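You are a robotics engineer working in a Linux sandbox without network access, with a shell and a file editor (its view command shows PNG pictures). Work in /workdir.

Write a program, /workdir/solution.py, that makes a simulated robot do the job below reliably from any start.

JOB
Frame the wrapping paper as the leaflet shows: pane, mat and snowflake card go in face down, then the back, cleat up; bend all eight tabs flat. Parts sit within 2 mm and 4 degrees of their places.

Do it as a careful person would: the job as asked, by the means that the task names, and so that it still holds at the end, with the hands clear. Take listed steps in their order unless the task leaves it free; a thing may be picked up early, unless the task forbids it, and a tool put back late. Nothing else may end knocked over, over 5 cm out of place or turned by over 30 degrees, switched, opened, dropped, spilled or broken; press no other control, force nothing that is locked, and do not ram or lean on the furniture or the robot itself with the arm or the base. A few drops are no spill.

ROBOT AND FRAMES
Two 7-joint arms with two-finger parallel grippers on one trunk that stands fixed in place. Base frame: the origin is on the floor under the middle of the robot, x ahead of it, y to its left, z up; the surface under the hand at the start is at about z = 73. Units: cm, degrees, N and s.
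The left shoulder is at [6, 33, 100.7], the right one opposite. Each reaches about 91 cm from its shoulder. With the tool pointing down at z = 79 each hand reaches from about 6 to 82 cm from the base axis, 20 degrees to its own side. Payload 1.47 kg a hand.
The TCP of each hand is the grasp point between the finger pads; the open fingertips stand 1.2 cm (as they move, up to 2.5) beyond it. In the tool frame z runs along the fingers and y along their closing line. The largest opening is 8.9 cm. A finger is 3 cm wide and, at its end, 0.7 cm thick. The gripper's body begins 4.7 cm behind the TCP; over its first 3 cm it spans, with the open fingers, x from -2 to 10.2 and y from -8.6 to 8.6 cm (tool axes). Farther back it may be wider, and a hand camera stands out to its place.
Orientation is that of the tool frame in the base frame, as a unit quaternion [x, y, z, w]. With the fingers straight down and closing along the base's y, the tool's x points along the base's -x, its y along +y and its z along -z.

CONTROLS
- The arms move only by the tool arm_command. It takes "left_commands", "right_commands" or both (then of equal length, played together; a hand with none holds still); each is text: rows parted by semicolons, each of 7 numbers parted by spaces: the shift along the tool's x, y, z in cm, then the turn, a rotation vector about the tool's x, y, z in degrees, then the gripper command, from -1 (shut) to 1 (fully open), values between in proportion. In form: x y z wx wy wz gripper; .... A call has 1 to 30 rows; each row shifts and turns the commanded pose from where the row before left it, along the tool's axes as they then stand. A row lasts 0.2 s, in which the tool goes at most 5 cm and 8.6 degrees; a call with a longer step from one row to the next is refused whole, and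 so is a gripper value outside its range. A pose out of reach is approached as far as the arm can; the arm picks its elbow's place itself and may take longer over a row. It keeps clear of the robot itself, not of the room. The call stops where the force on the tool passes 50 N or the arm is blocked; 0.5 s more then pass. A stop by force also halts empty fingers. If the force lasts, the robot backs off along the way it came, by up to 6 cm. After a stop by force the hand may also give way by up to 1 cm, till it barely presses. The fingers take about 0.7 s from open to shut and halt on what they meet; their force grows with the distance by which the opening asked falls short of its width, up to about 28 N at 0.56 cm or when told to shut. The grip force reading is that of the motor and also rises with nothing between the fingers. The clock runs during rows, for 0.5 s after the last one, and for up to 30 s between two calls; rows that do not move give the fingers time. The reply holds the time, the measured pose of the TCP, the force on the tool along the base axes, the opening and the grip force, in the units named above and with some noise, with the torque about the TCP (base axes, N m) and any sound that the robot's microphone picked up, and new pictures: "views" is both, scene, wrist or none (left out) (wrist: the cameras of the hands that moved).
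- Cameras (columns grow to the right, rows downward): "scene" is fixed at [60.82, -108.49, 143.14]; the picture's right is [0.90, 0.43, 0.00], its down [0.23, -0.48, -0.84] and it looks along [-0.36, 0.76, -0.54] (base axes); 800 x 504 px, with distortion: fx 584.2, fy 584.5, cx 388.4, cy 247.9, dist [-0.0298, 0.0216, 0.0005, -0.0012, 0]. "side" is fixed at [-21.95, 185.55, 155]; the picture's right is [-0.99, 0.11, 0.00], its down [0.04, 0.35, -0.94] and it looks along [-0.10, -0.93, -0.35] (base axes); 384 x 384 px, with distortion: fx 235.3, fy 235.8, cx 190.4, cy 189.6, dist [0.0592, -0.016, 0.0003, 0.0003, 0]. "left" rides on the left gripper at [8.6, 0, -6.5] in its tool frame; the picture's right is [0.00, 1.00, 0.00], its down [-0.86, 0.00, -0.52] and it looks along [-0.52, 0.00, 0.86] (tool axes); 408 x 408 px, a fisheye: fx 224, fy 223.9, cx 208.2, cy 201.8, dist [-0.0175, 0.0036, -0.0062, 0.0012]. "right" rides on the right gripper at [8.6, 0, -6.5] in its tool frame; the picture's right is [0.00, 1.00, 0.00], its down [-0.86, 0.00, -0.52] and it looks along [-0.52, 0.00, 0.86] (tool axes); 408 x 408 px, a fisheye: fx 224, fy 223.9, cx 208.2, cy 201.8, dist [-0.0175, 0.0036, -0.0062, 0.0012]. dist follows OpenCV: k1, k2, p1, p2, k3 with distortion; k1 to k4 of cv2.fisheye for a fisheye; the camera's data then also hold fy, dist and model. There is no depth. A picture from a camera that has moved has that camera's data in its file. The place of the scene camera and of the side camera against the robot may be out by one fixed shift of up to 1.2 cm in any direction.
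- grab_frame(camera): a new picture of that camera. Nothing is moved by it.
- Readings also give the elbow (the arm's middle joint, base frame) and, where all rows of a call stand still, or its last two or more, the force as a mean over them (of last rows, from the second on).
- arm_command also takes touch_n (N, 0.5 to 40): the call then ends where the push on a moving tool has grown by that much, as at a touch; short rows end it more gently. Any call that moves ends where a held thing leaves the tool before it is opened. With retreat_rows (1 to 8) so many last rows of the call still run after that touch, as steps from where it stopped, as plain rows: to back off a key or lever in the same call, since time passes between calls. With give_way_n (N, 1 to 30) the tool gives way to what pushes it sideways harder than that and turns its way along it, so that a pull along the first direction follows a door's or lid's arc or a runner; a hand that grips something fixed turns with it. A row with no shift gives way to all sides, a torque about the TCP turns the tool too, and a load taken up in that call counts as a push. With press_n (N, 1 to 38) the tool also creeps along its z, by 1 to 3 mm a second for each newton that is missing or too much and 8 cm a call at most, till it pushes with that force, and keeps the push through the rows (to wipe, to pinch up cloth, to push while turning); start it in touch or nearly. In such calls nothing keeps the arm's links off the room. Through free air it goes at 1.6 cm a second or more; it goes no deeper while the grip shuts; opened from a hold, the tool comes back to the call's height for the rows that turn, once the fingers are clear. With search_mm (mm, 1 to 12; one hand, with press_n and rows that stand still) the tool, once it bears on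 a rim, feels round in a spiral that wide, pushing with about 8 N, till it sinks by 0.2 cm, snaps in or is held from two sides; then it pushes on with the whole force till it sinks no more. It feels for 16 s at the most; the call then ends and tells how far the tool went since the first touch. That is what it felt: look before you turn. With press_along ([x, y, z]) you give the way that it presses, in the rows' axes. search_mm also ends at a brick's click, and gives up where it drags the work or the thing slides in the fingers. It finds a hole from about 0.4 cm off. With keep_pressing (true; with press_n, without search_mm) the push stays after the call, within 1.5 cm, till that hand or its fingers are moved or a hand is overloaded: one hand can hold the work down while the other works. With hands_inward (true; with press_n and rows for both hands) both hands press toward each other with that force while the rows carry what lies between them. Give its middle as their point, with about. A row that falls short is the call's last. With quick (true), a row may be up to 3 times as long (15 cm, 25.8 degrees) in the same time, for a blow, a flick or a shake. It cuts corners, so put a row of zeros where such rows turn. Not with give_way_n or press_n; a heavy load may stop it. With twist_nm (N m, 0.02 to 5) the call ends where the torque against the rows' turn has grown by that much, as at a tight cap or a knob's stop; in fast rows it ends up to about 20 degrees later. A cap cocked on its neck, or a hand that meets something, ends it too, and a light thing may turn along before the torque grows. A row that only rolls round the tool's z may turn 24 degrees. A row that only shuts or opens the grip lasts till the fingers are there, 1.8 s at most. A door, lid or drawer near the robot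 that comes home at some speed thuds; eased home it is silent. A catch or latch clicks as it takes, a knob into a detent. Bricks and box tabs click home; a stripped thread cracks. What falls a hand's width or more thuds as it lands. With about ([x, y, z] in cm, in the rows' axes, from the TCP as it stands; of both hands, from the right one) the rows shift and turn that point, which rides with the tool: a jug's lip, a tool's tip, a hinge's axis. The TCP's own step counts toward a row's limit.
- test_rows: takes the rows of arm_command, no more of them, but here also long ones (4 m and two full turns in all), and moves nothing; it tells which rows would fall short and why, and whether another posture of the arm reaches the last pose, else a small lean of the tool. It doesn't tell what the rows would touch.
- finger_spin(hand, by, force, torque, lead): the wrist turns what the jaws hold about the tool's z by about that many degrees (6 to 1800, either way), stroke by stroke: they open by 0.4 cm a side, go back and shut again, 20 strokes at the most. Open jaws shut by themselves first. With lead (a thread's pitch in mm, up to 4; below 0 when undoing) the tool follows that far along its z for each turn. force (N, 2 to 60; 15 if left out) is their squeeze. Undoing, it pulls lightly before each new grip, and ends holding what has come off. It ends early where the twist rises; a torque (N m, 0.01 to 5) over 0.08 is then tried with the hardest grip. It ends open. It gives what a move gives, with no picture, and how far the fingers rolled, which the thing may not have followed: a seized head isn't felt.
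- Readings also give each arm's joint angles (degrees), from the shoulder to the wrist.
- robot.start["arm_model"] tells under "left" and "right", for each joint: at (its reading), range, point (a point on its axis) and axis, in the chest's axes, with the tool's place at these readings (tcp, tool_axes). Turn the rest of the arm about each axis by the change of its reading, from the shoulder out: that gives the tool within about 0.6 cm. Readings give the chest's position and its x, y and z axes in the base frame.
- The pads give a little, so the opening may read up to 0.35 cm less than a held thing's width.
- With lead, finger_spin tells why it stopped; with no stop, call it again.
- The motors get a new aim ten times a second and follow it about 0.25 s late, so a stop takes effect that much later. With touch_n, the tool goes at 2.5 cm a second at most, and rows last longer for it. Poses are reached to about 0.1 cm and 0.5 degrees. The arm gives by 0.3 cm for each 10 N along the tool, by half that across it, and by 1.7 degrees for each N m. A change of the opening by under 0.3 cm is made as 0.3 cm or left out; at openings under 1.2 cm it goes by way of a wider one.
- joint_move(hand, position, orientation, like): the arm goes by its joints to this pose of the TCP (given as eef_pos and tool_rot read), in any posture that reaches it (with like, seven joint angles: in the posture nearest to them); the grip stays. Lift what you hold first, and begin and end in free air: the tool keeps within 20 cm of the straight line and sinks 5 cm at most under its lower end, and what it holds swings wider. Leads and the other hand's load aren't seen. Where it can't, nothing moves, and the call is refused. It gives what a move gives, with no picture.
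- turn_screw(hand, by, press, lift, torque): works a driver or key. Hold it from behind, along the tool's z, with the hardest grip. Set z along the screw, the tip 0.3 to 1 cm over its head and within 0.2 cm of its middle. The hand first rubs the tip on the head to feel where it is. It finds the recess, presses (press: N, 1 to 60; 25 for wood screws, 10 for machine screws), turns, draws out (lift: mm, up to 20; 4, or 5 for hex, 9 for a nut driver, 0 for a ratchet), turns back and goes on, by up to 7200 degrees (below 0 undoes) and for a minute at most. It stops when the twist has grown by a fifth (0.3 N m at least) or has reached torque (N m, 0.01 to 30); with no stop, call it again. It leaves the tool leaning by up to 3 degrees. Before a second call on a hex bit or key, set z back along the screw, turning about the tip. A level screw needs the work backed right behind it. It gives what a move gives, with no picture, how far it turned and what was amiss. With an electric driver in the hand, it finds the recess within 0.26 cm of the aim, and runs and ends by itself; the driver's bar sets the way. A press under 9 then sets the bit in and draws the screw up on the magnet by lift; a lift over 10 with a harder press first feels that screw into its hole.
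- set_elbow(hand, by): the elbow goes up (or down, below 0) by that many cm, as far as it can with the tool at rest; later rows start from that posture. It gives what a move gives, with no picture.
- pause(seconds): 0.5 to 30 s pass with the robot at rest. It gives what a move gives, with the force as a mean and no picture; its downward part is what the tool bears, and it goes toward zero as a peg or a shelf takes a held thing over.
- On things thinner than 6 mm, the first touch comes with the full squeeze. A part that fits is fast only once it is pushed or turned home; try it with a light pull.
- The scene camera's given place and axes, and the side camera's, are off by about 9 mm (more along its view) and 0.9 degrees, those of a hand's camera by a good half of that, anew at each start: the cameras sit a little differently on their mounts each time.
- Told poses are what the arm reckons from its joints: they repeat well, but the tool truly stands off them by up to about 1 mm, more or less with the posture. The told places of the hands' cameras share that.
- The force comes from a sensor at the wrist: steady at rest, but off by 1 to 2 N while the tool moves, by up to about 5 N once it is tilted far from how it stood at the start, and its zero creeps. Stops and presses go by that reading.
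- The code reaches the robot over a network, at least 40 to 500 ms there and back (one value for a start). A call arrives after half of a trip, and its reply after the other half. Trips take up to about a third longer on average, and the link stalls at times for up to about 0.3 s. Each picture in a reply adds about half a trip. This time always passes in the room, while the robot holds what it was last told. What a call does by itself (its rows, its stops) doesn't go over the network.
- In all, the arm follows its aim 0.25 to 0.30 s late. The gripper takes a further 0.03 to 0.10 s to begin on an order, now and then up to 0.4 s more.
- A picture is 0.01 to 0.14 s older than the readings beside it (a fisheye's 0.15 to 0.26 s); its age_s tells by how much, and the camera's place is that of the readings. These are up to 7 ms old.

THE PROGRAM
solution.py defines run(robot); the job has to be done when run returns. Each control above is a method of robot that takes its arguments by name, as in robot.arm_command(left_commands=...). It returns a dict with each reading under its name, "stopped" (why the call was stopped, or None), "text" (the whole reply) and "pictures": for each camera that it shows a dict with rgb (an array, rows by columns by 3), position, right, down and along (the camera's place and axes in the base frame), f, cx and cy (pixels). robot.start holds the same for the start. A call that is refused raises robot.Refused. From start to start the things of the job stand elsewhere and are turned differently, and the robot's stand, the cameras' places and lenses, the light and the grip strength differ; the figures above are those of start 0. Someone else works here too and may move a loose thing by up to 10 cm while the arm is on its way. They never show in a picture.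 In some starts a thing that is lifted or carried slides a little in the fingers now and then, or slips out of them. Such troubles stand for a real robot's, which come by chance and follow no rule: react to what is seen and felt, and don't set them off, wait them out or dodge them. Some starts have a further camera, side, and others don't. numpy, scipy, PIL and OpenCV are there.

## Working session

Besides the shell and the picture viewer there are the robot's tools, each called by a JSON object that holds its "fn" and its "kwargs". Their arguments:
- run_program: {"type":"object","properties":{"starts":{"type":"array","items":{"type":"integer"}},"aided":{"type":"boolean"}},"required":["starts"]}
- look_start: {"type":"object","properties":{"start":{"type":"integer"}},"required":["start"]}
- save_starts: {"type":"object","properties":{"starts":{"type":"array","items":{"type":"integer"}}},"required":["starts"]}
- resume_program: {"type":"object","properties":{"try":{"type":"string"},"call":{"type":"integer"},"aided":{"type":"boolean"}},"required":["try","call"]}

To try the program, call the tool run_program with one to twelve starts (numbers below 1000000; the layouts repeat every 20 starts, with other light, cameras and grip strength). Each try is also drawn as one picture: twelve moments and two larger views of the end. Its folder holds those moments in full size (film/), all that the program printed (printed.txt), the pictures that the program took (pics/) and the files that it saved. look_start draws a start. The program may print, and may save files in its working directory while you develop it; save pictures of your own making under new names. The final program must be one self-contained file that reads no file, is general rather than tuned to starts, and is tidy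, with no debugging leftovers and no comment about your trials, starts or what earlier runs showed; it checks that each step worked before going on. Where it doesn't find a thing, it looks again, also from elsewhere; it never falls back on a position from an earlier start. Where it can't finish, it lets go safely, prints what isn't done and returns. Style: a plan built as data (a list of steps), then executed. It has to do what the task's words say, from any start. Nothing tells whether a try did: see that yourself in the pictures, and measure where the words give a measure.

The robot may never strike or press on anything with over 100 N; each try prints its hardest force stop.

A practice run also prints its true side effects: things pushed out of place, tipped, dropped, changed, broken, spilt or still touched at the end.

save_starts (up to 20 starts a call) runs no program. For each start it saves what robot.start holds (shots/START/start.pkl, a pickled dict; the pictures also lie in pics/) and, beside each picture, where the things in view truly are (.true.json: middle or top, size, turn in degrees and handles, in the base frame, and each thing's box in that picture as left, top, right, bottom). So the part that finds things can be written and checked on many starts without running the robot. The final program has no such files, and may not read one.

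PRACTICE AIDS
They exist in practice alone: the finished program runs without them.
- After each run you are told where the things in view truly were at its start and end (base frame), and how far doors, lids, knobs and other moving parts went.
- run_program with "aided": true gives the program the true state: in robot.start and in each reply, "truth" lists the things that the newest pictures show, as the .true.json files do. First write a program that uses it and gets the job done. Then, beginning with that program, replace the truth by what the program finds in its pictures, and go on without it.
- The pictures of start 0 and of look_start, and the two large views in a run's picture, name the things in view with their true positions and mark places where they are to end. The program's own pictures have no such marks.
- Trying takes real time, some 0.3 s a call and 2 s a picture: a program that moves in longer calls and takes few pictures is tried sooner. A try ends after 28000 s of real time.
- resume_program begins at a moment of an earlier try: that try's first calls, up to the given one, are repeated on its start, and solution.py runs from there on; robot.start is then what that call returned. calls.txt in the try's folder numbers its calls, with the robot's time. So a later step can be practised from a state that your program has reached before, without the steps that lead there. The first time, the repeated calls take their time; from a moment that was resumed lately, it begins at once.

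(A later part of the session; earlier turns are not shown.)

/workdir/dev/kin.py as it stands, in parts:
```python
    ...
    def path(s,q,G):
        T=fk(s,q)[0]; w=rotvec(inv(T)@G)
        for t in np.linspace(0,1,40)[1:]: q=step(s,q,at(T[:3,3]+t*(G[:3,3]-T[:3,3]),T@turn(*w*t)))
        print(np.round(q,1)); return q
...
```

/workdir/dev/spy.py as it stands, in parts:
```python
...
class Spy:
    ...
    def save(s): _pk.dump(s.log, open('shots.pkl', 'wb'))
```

View /workdir/runs/032_start9309/film.png

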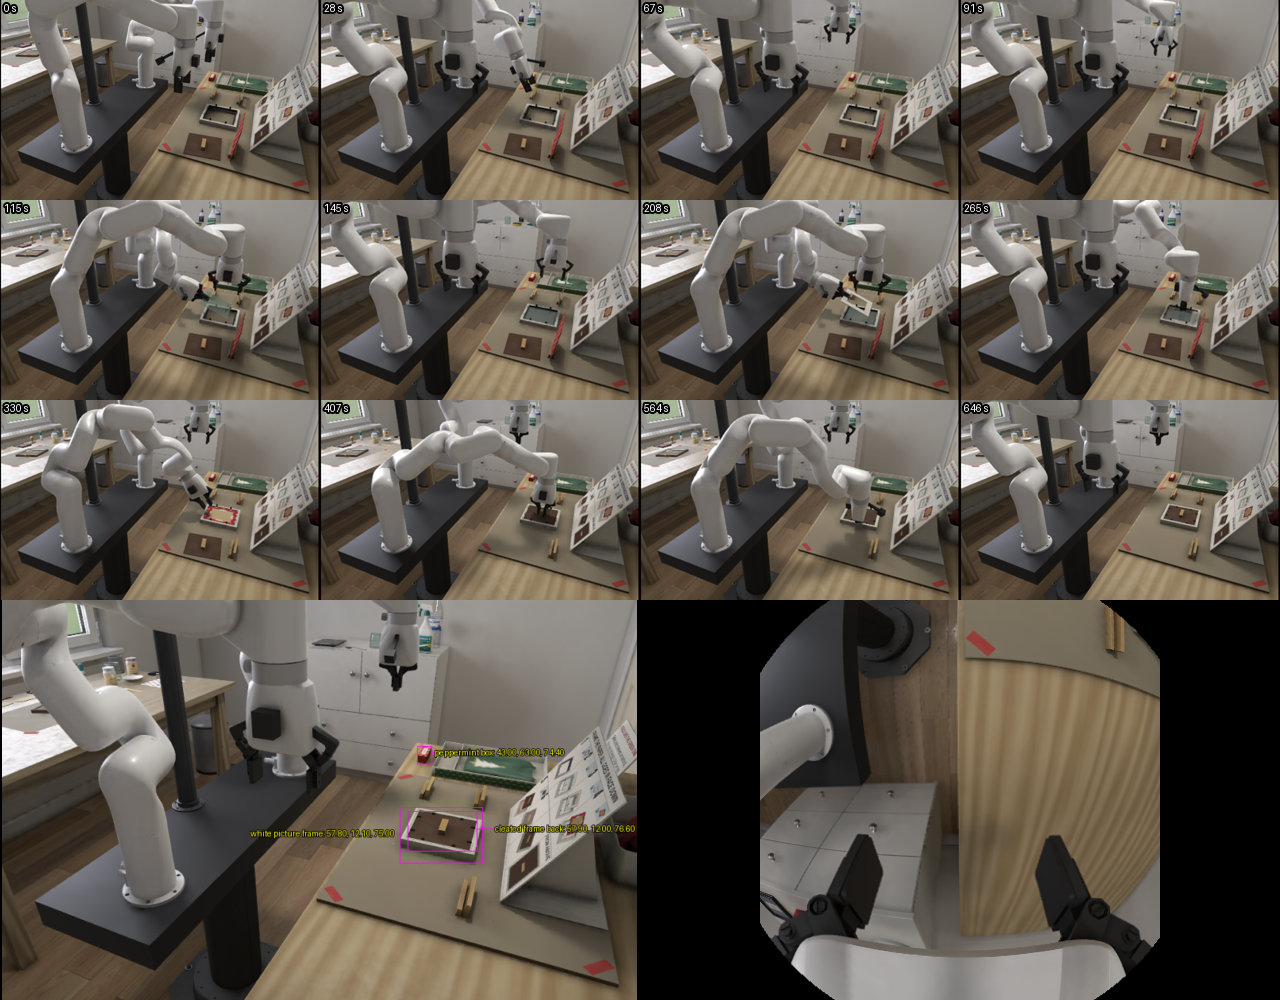

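```bash
cd /workdir && for s in 032_start9309 032_start9018 032_start9203; do echo == $s; python3 - <<EOF
import glob, json, os
for f in sorted(glob.glob('runs/$s/pics/*.json')):
    if f.endswith('.true.json'): continue
    d=json.load(open(f))
    p=d.get('position')
    print(os.path.basename(f)[:-5], [round(x) for x in p] if p else None, end=' | ')
print()
EOF
done; cat dev/off.py | head -40; grep -n "def " solution.py | sed -n 1,200p | tail -60
```

```text
== 032_start9309
000_left [38, 26, 107] | 000_right [36, -13, 107] | 000_scene [67, -90, 135] | 000_side [-78, 164, 139] | 008_left [50, 6, 114] | 012_left [54, 16, 114] | 016_left [52, 15, 101] | 019_left [57, 27, 104] | 023_left [55, 13, 100] | 026_left [49, 11, 102] | 030_left [59, 14, 102] | 038_right [52, 11, 101] | 041_right [57, -1, 104] | 045_right [55, 13, 100] | 048_right [49, 15, 102] | 052_right [59, 12, 102] | 071_left [41, 34, 107] | 074_left [39, 34, 106] | 089_right [59, 11, 102] | 093_right [59, 11, 102] | 098_right [59, 11, 102] | 102_right [59, 11, 102] | 121_left [59, 13, 102] | 141_left [42, 34, 107] | 145_left [54, 34, 105] | 158_right [59, 11, 102] | 162_right [59, 11, 102] | 166_right [59, 11, 102] | 170_right [59, 11, 102] | 187_left [59, 13, 102] | 207_right [41, -10, 107] | 210_right [51, -10, 107] | 213_right [56, -10, 106] | 225_left [60, 13, 102] | 230_left [60, 13, 102] | 234_left [60, 13, 102] | 250_left [60, 13, 102] | 269_right [51, -10, 108] | 273_right [54, -6, 97] | 283_right [58, 18, 89] | 287_right [58, 18, 89] | 291_right [58, 18, 89] | 302_left [60, 13, 102] | 321_left [60, 13, 102] | 332_right [59, 10, 99] | 366_left [60, 13, 102] | 372_right [60, 11, 102] | 383_left [59, 14, 99] | 417_right [60, 11, 102] | 
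== 032_start9018
000_left [36, 12, 111] | 000_right [33, -21, 116] | 000_scene [35, -128, 144] | 000_side [-27, 164, 195] | 006_left [50, 6, 114] | 010_left [54, -4, 114] | 014_left [52, -6, 101] | 018_left [57, 6, 104] | 022_left [55, -8, 100] | 025_left [49, -10, 102] | 029_left [59, -7, 102] | 037_right [52, -10, 101] | 040_right [57, -22, 104] | 044_right [55, -8, 100] | 048_right [49, -6, 102] | 051_right [59, -8, 102] | 071_left [41, 14, 107] | 074_left [39, 14, 106] | 089_right [59, -9, 102] | 093_right [59, -9, 102] | 112_right [59, -9, 102] | 132_left [41, 14, 107] | 136_left [55, 14, 105] | 149_right [59, -9, 102] | 153_right [59, -9, 102] | 157_right [59, -9, 102] | 174_right [60, -9, 102] | 194_right [42, -30, 107] | 197_right [52, -30, 107] | 200_right [57, -30, 106] | 213_left [60, -7, 102] | 217_left [60, -7, 102] | 233_right [60, -9, 102] | 252_right [52, -30, 108] | 256_right [63, -32, 97] | 266_right [58, -2, 89] | 270_right [58, -2, 89] | 281_right [60, -9, 102] | 300_left [60, -7, 102] | 311_right [59, -10, 99] | 345_left [60, -7, 102] | 351_right [60, -9, 102] | 362_left [59, -6, 99] | 396_right [60, -9, 102] | 
== 032_start9203
000_left [30, 7, 115] | 000_right [32, -28, 114] | 000_scene [60, -71, 184] | 000_side [-68, 188, 228] | 006_left [50, 6, 114] | 010_left [44, -6, 114] | 014_left [42, -6, 101] | 017_left [48, 6, 104] | 021_left [46, -8, 100] | 024_left [40, -10, 102] | 028_left [50, -7, 102] | 036_right [42, -10, 101] | 039_right [48, -22, 104] | 043_right [46, -8, 100] | 046_right [40, -6, 102] | 050_right [50, -9, 102] | 069_left [31, 14, 107] | 072_left [30, 14, 106] | 087_right [50, -9, 102] | 091_right [50, -9, 102] | 096_right [50, -9, 102] | 114_right [49, -9, 102] | 135_left [32, 14, 107] | 138_left [45, 14, 106] | 151_right [50, -9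, 102] | 155_right [50, -9, 102] | 159_right [50, -9, 102] | 177_right [50, -9, 102] | 196_right [31, -30, 107] | 199_right [42, -30, 107] | 203_right [47, -30, 106] | 215_left [50, -7, 102] | 219_left [50, -7, 102] | 236_right [50, -9, 102] | 254_right [41, -30, 108] | 259_right [51, -26, 97] | 268_right [48, -2, 89] | 273_right [47, -2, 89] | 277_right [48, -2, 89] | 288_right [50, -9, 102] | 306_left [50, -7, 102] | 317_right [49, -10, 99] | 351_left [50, -7, 102] | 358_right [50, -9, 102] | 369_left [49, -6, 99] | 403_right [50, -9, 102] | 
"""offline access to a final-run folder"""
import json,glob,os
from core import *
from PIL import Image
def shot(run,n):
    f=glob.glob(f'/workdir/runs/{run}*/pics/{n:03d}_*t.json')[0]; d=json.load(open(f)); d['rgb']=np.array(Image.open(f[:-4]+'png').convert('RGB')); d['side']='left' if 'left' in os.path.basename(f) else 'right'; return d
def numbers(run): return sorted({int(os.path.basename(f)[:3]) for f in glob.glob(f'/workdir/runs/{run}*/pics/*t.json')}-{0})
C=shift(*CAMERA); a=np.arctan2(.516,.857); C[:3,:3]=np.transpose([[0,1,0],[-np.cos(a),0,-np.sin(a)],[-np.sin(a),0,np.cos(a)]])
def mounts(run,xy):
    N=numbers(run); fr=shift(*xy,76.15); views=[]
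    for n in N[2:12]:
        s=shot(run,n); P=Picture(s,np.zeros(6),8.9); views.append((int(s['side']=='right'),P.camera,sight_frame(P,fr,empty=True)))
    fr,m,miss=solve_mounts(views,fr,True); return fr,dict(left=m[0],right=m[1]),miss
347:def find_back(picture, around, reach):
365:def solve_mounts(views, frame, height_known):
367:    def unpack(x):
370:    def misses(x):
387:    def __init__(self, robot, side):
400:    def pose(self):
406:    def opening(self):
410:    def force(self):
414:    def part_pose(self):
417:    def from_shoulder(self, point):
420:    def upright(self, swing=90.0, lean=0.0):
424:    def send(self, rows, **options):
429:    def rows_through(self, poses, step, swing):
439:    def move(self, *poses, step=4.0, swing=7.0, **options):
454:    def resync(self):
457:    def go(self, *poses, **options):
469:    def fingers(self, opening):
473:    def carry(self, *poses):
479:    def settle(self, pose):
485:    def feel(self, pose, above=2.5, below=1.3):
494:    def press_down(self, force, sideways):
500:    def rise(self, height):
504:    def refresh(self):
511:    def release(self):
522:    def park(self):
536:    def placing(self, pose):
540:    def picture(self):
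544:    def aim_camera(self, point, swing=90, lean=15):
547:    def look_from(self, point):
555:    def __init__(self, robot):
561:    def other(self, arm):
564:    def in_frame(self, pose):
567:    def aim_camera(self, arm, view):
571:    def view(self, arm, view):
577:    def survey(self, arm):
591:    def locate_frame(self, arm):
602:    def calibrate(self):
632:    def nearer_arm(self):
635:    def lean_for(self, arm, point):
639:    def fingertips(self, arm, point, swing=180, lean=None):
646:    def way_in(self, arm):
650:    def withdraw(self, arm):
657:    def carrier(self):
660:    def grip(self, arm, part, way, width):
674:    def align(self, arm, eye, part, hover, sides):
694:    def locate_standing(self, part):
708:    def take_sheet(self, part):
719:    def lay_sheet(self, part):
726:        def sloping(x, z, pitch=22):
754:    def locate_back(self):
765:    def take_back(self):
786:    def lay_back(self):
806:    def seat(self, part):
827:    def push_in(self, arm, level):
841:    def hold_frame(self, arm):
860:    def bend(self, arm, tab, level):
879:    def bend_tabs(self, side):
904:    def recover(self):
919:    def let_go(self):
951:def run(robot):
```

```bash
cd /workdir && sed -n 674,693p solution.py && python3 - <<'EOF'
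from PIL import Image, ImageDraw
rows=[['089_right','093_right','098_right','102_right'],['158_right','162_right','166_right','170_right']]
W=Image.new('RGB',(4*440,2*440))
for j,r in enumerate(rows):
    for i,n in enumerate(r):
        im=Image.open(f'runs/032_start9309/pics/{n}.png').convert('RGB').crop((94,70,314,290)).resize((440,440),Image.LANCZOS)
        ImageDraw.Draw(im).text((4,4),n,fill=(255,255,0)); W.paste(im,(i*440,j*440))
W.save('dev/align_9309.png')
EOF
```

```text
    def align(self, arm, eye, part, hover, sides):
        """Hold a part over the frame until it lies parallel to it, taking both from the same pictures."""
        for count in range(5):
            picture = eye.picture()
            pose = find_held(picture, part, arm.aim, arm.held, sides)
            if pose is None:
                raise Failed(f"the {part.name} is not seen in the fingers")
            arm.held = inv(arm.aim) @ pose
            frame = fit_frame(picture, self.frame, cover=pose)
            if frame is None:
                raise Failed("the frame is not where it was")
            self.frame = frame
            askew = abs(heading(self.in_frame(pose)))
            if count and askew < 0.15 + 0.1 * count and apart(pose, self.frame @ hover)[0] < 0.5:
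                return
            arm.settle(self.frame @ hover)
        raise Failed(f"the {part.name} does not keep still in the fingers")

    # -------- pane, mat and card
```

View /workdir/dev/align_9309.png

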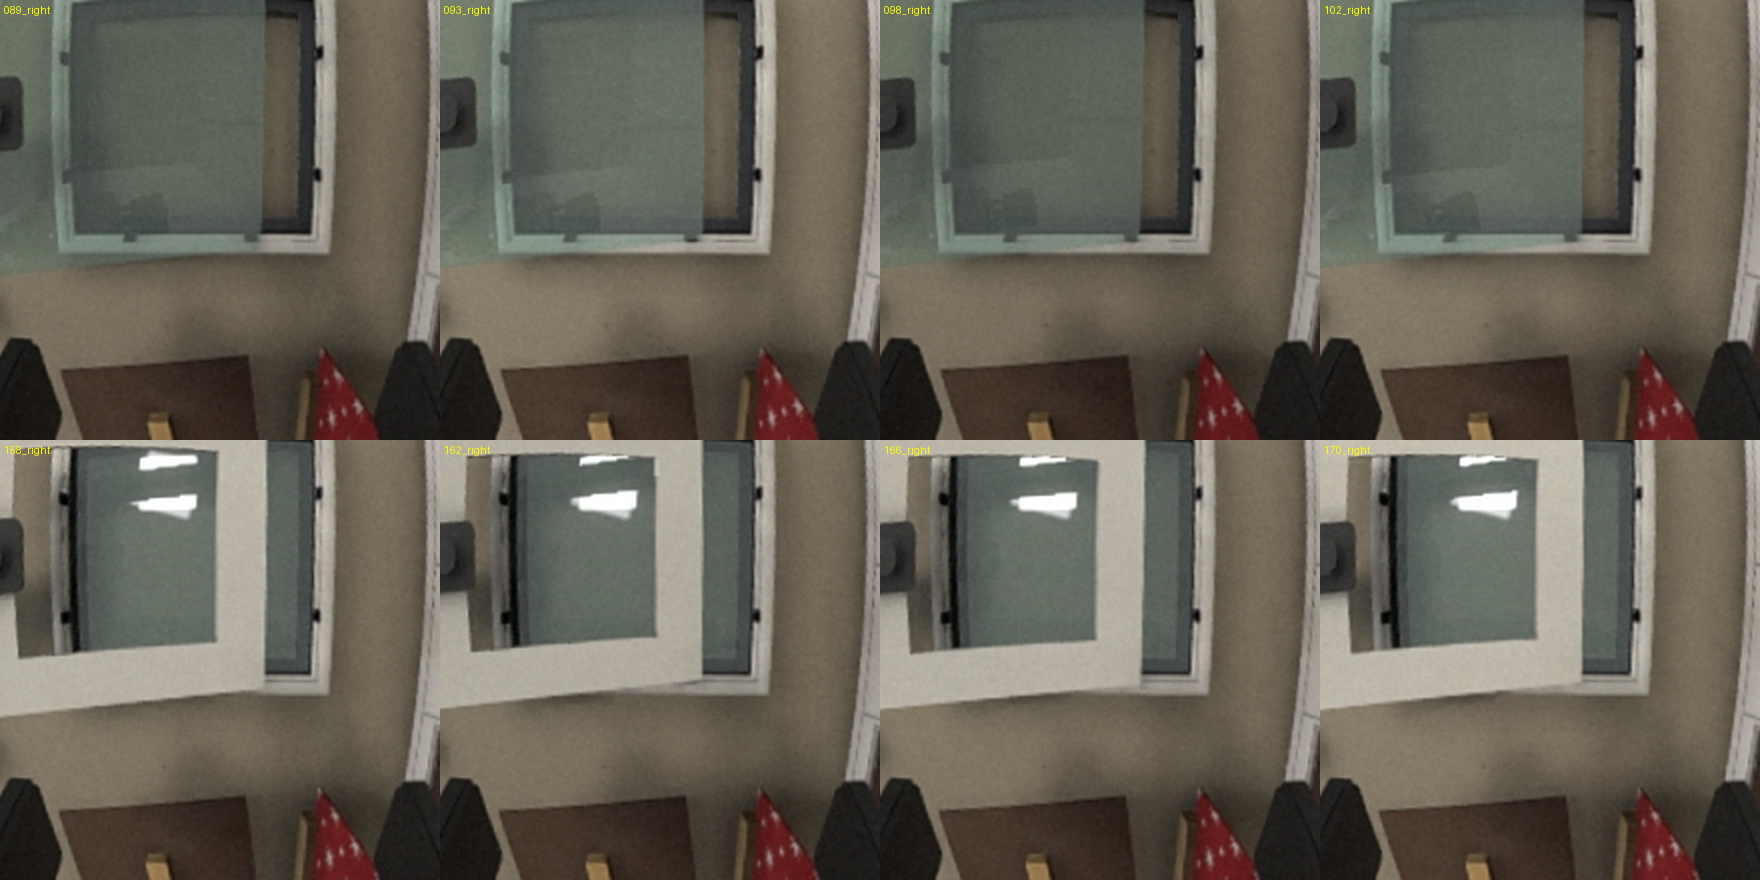

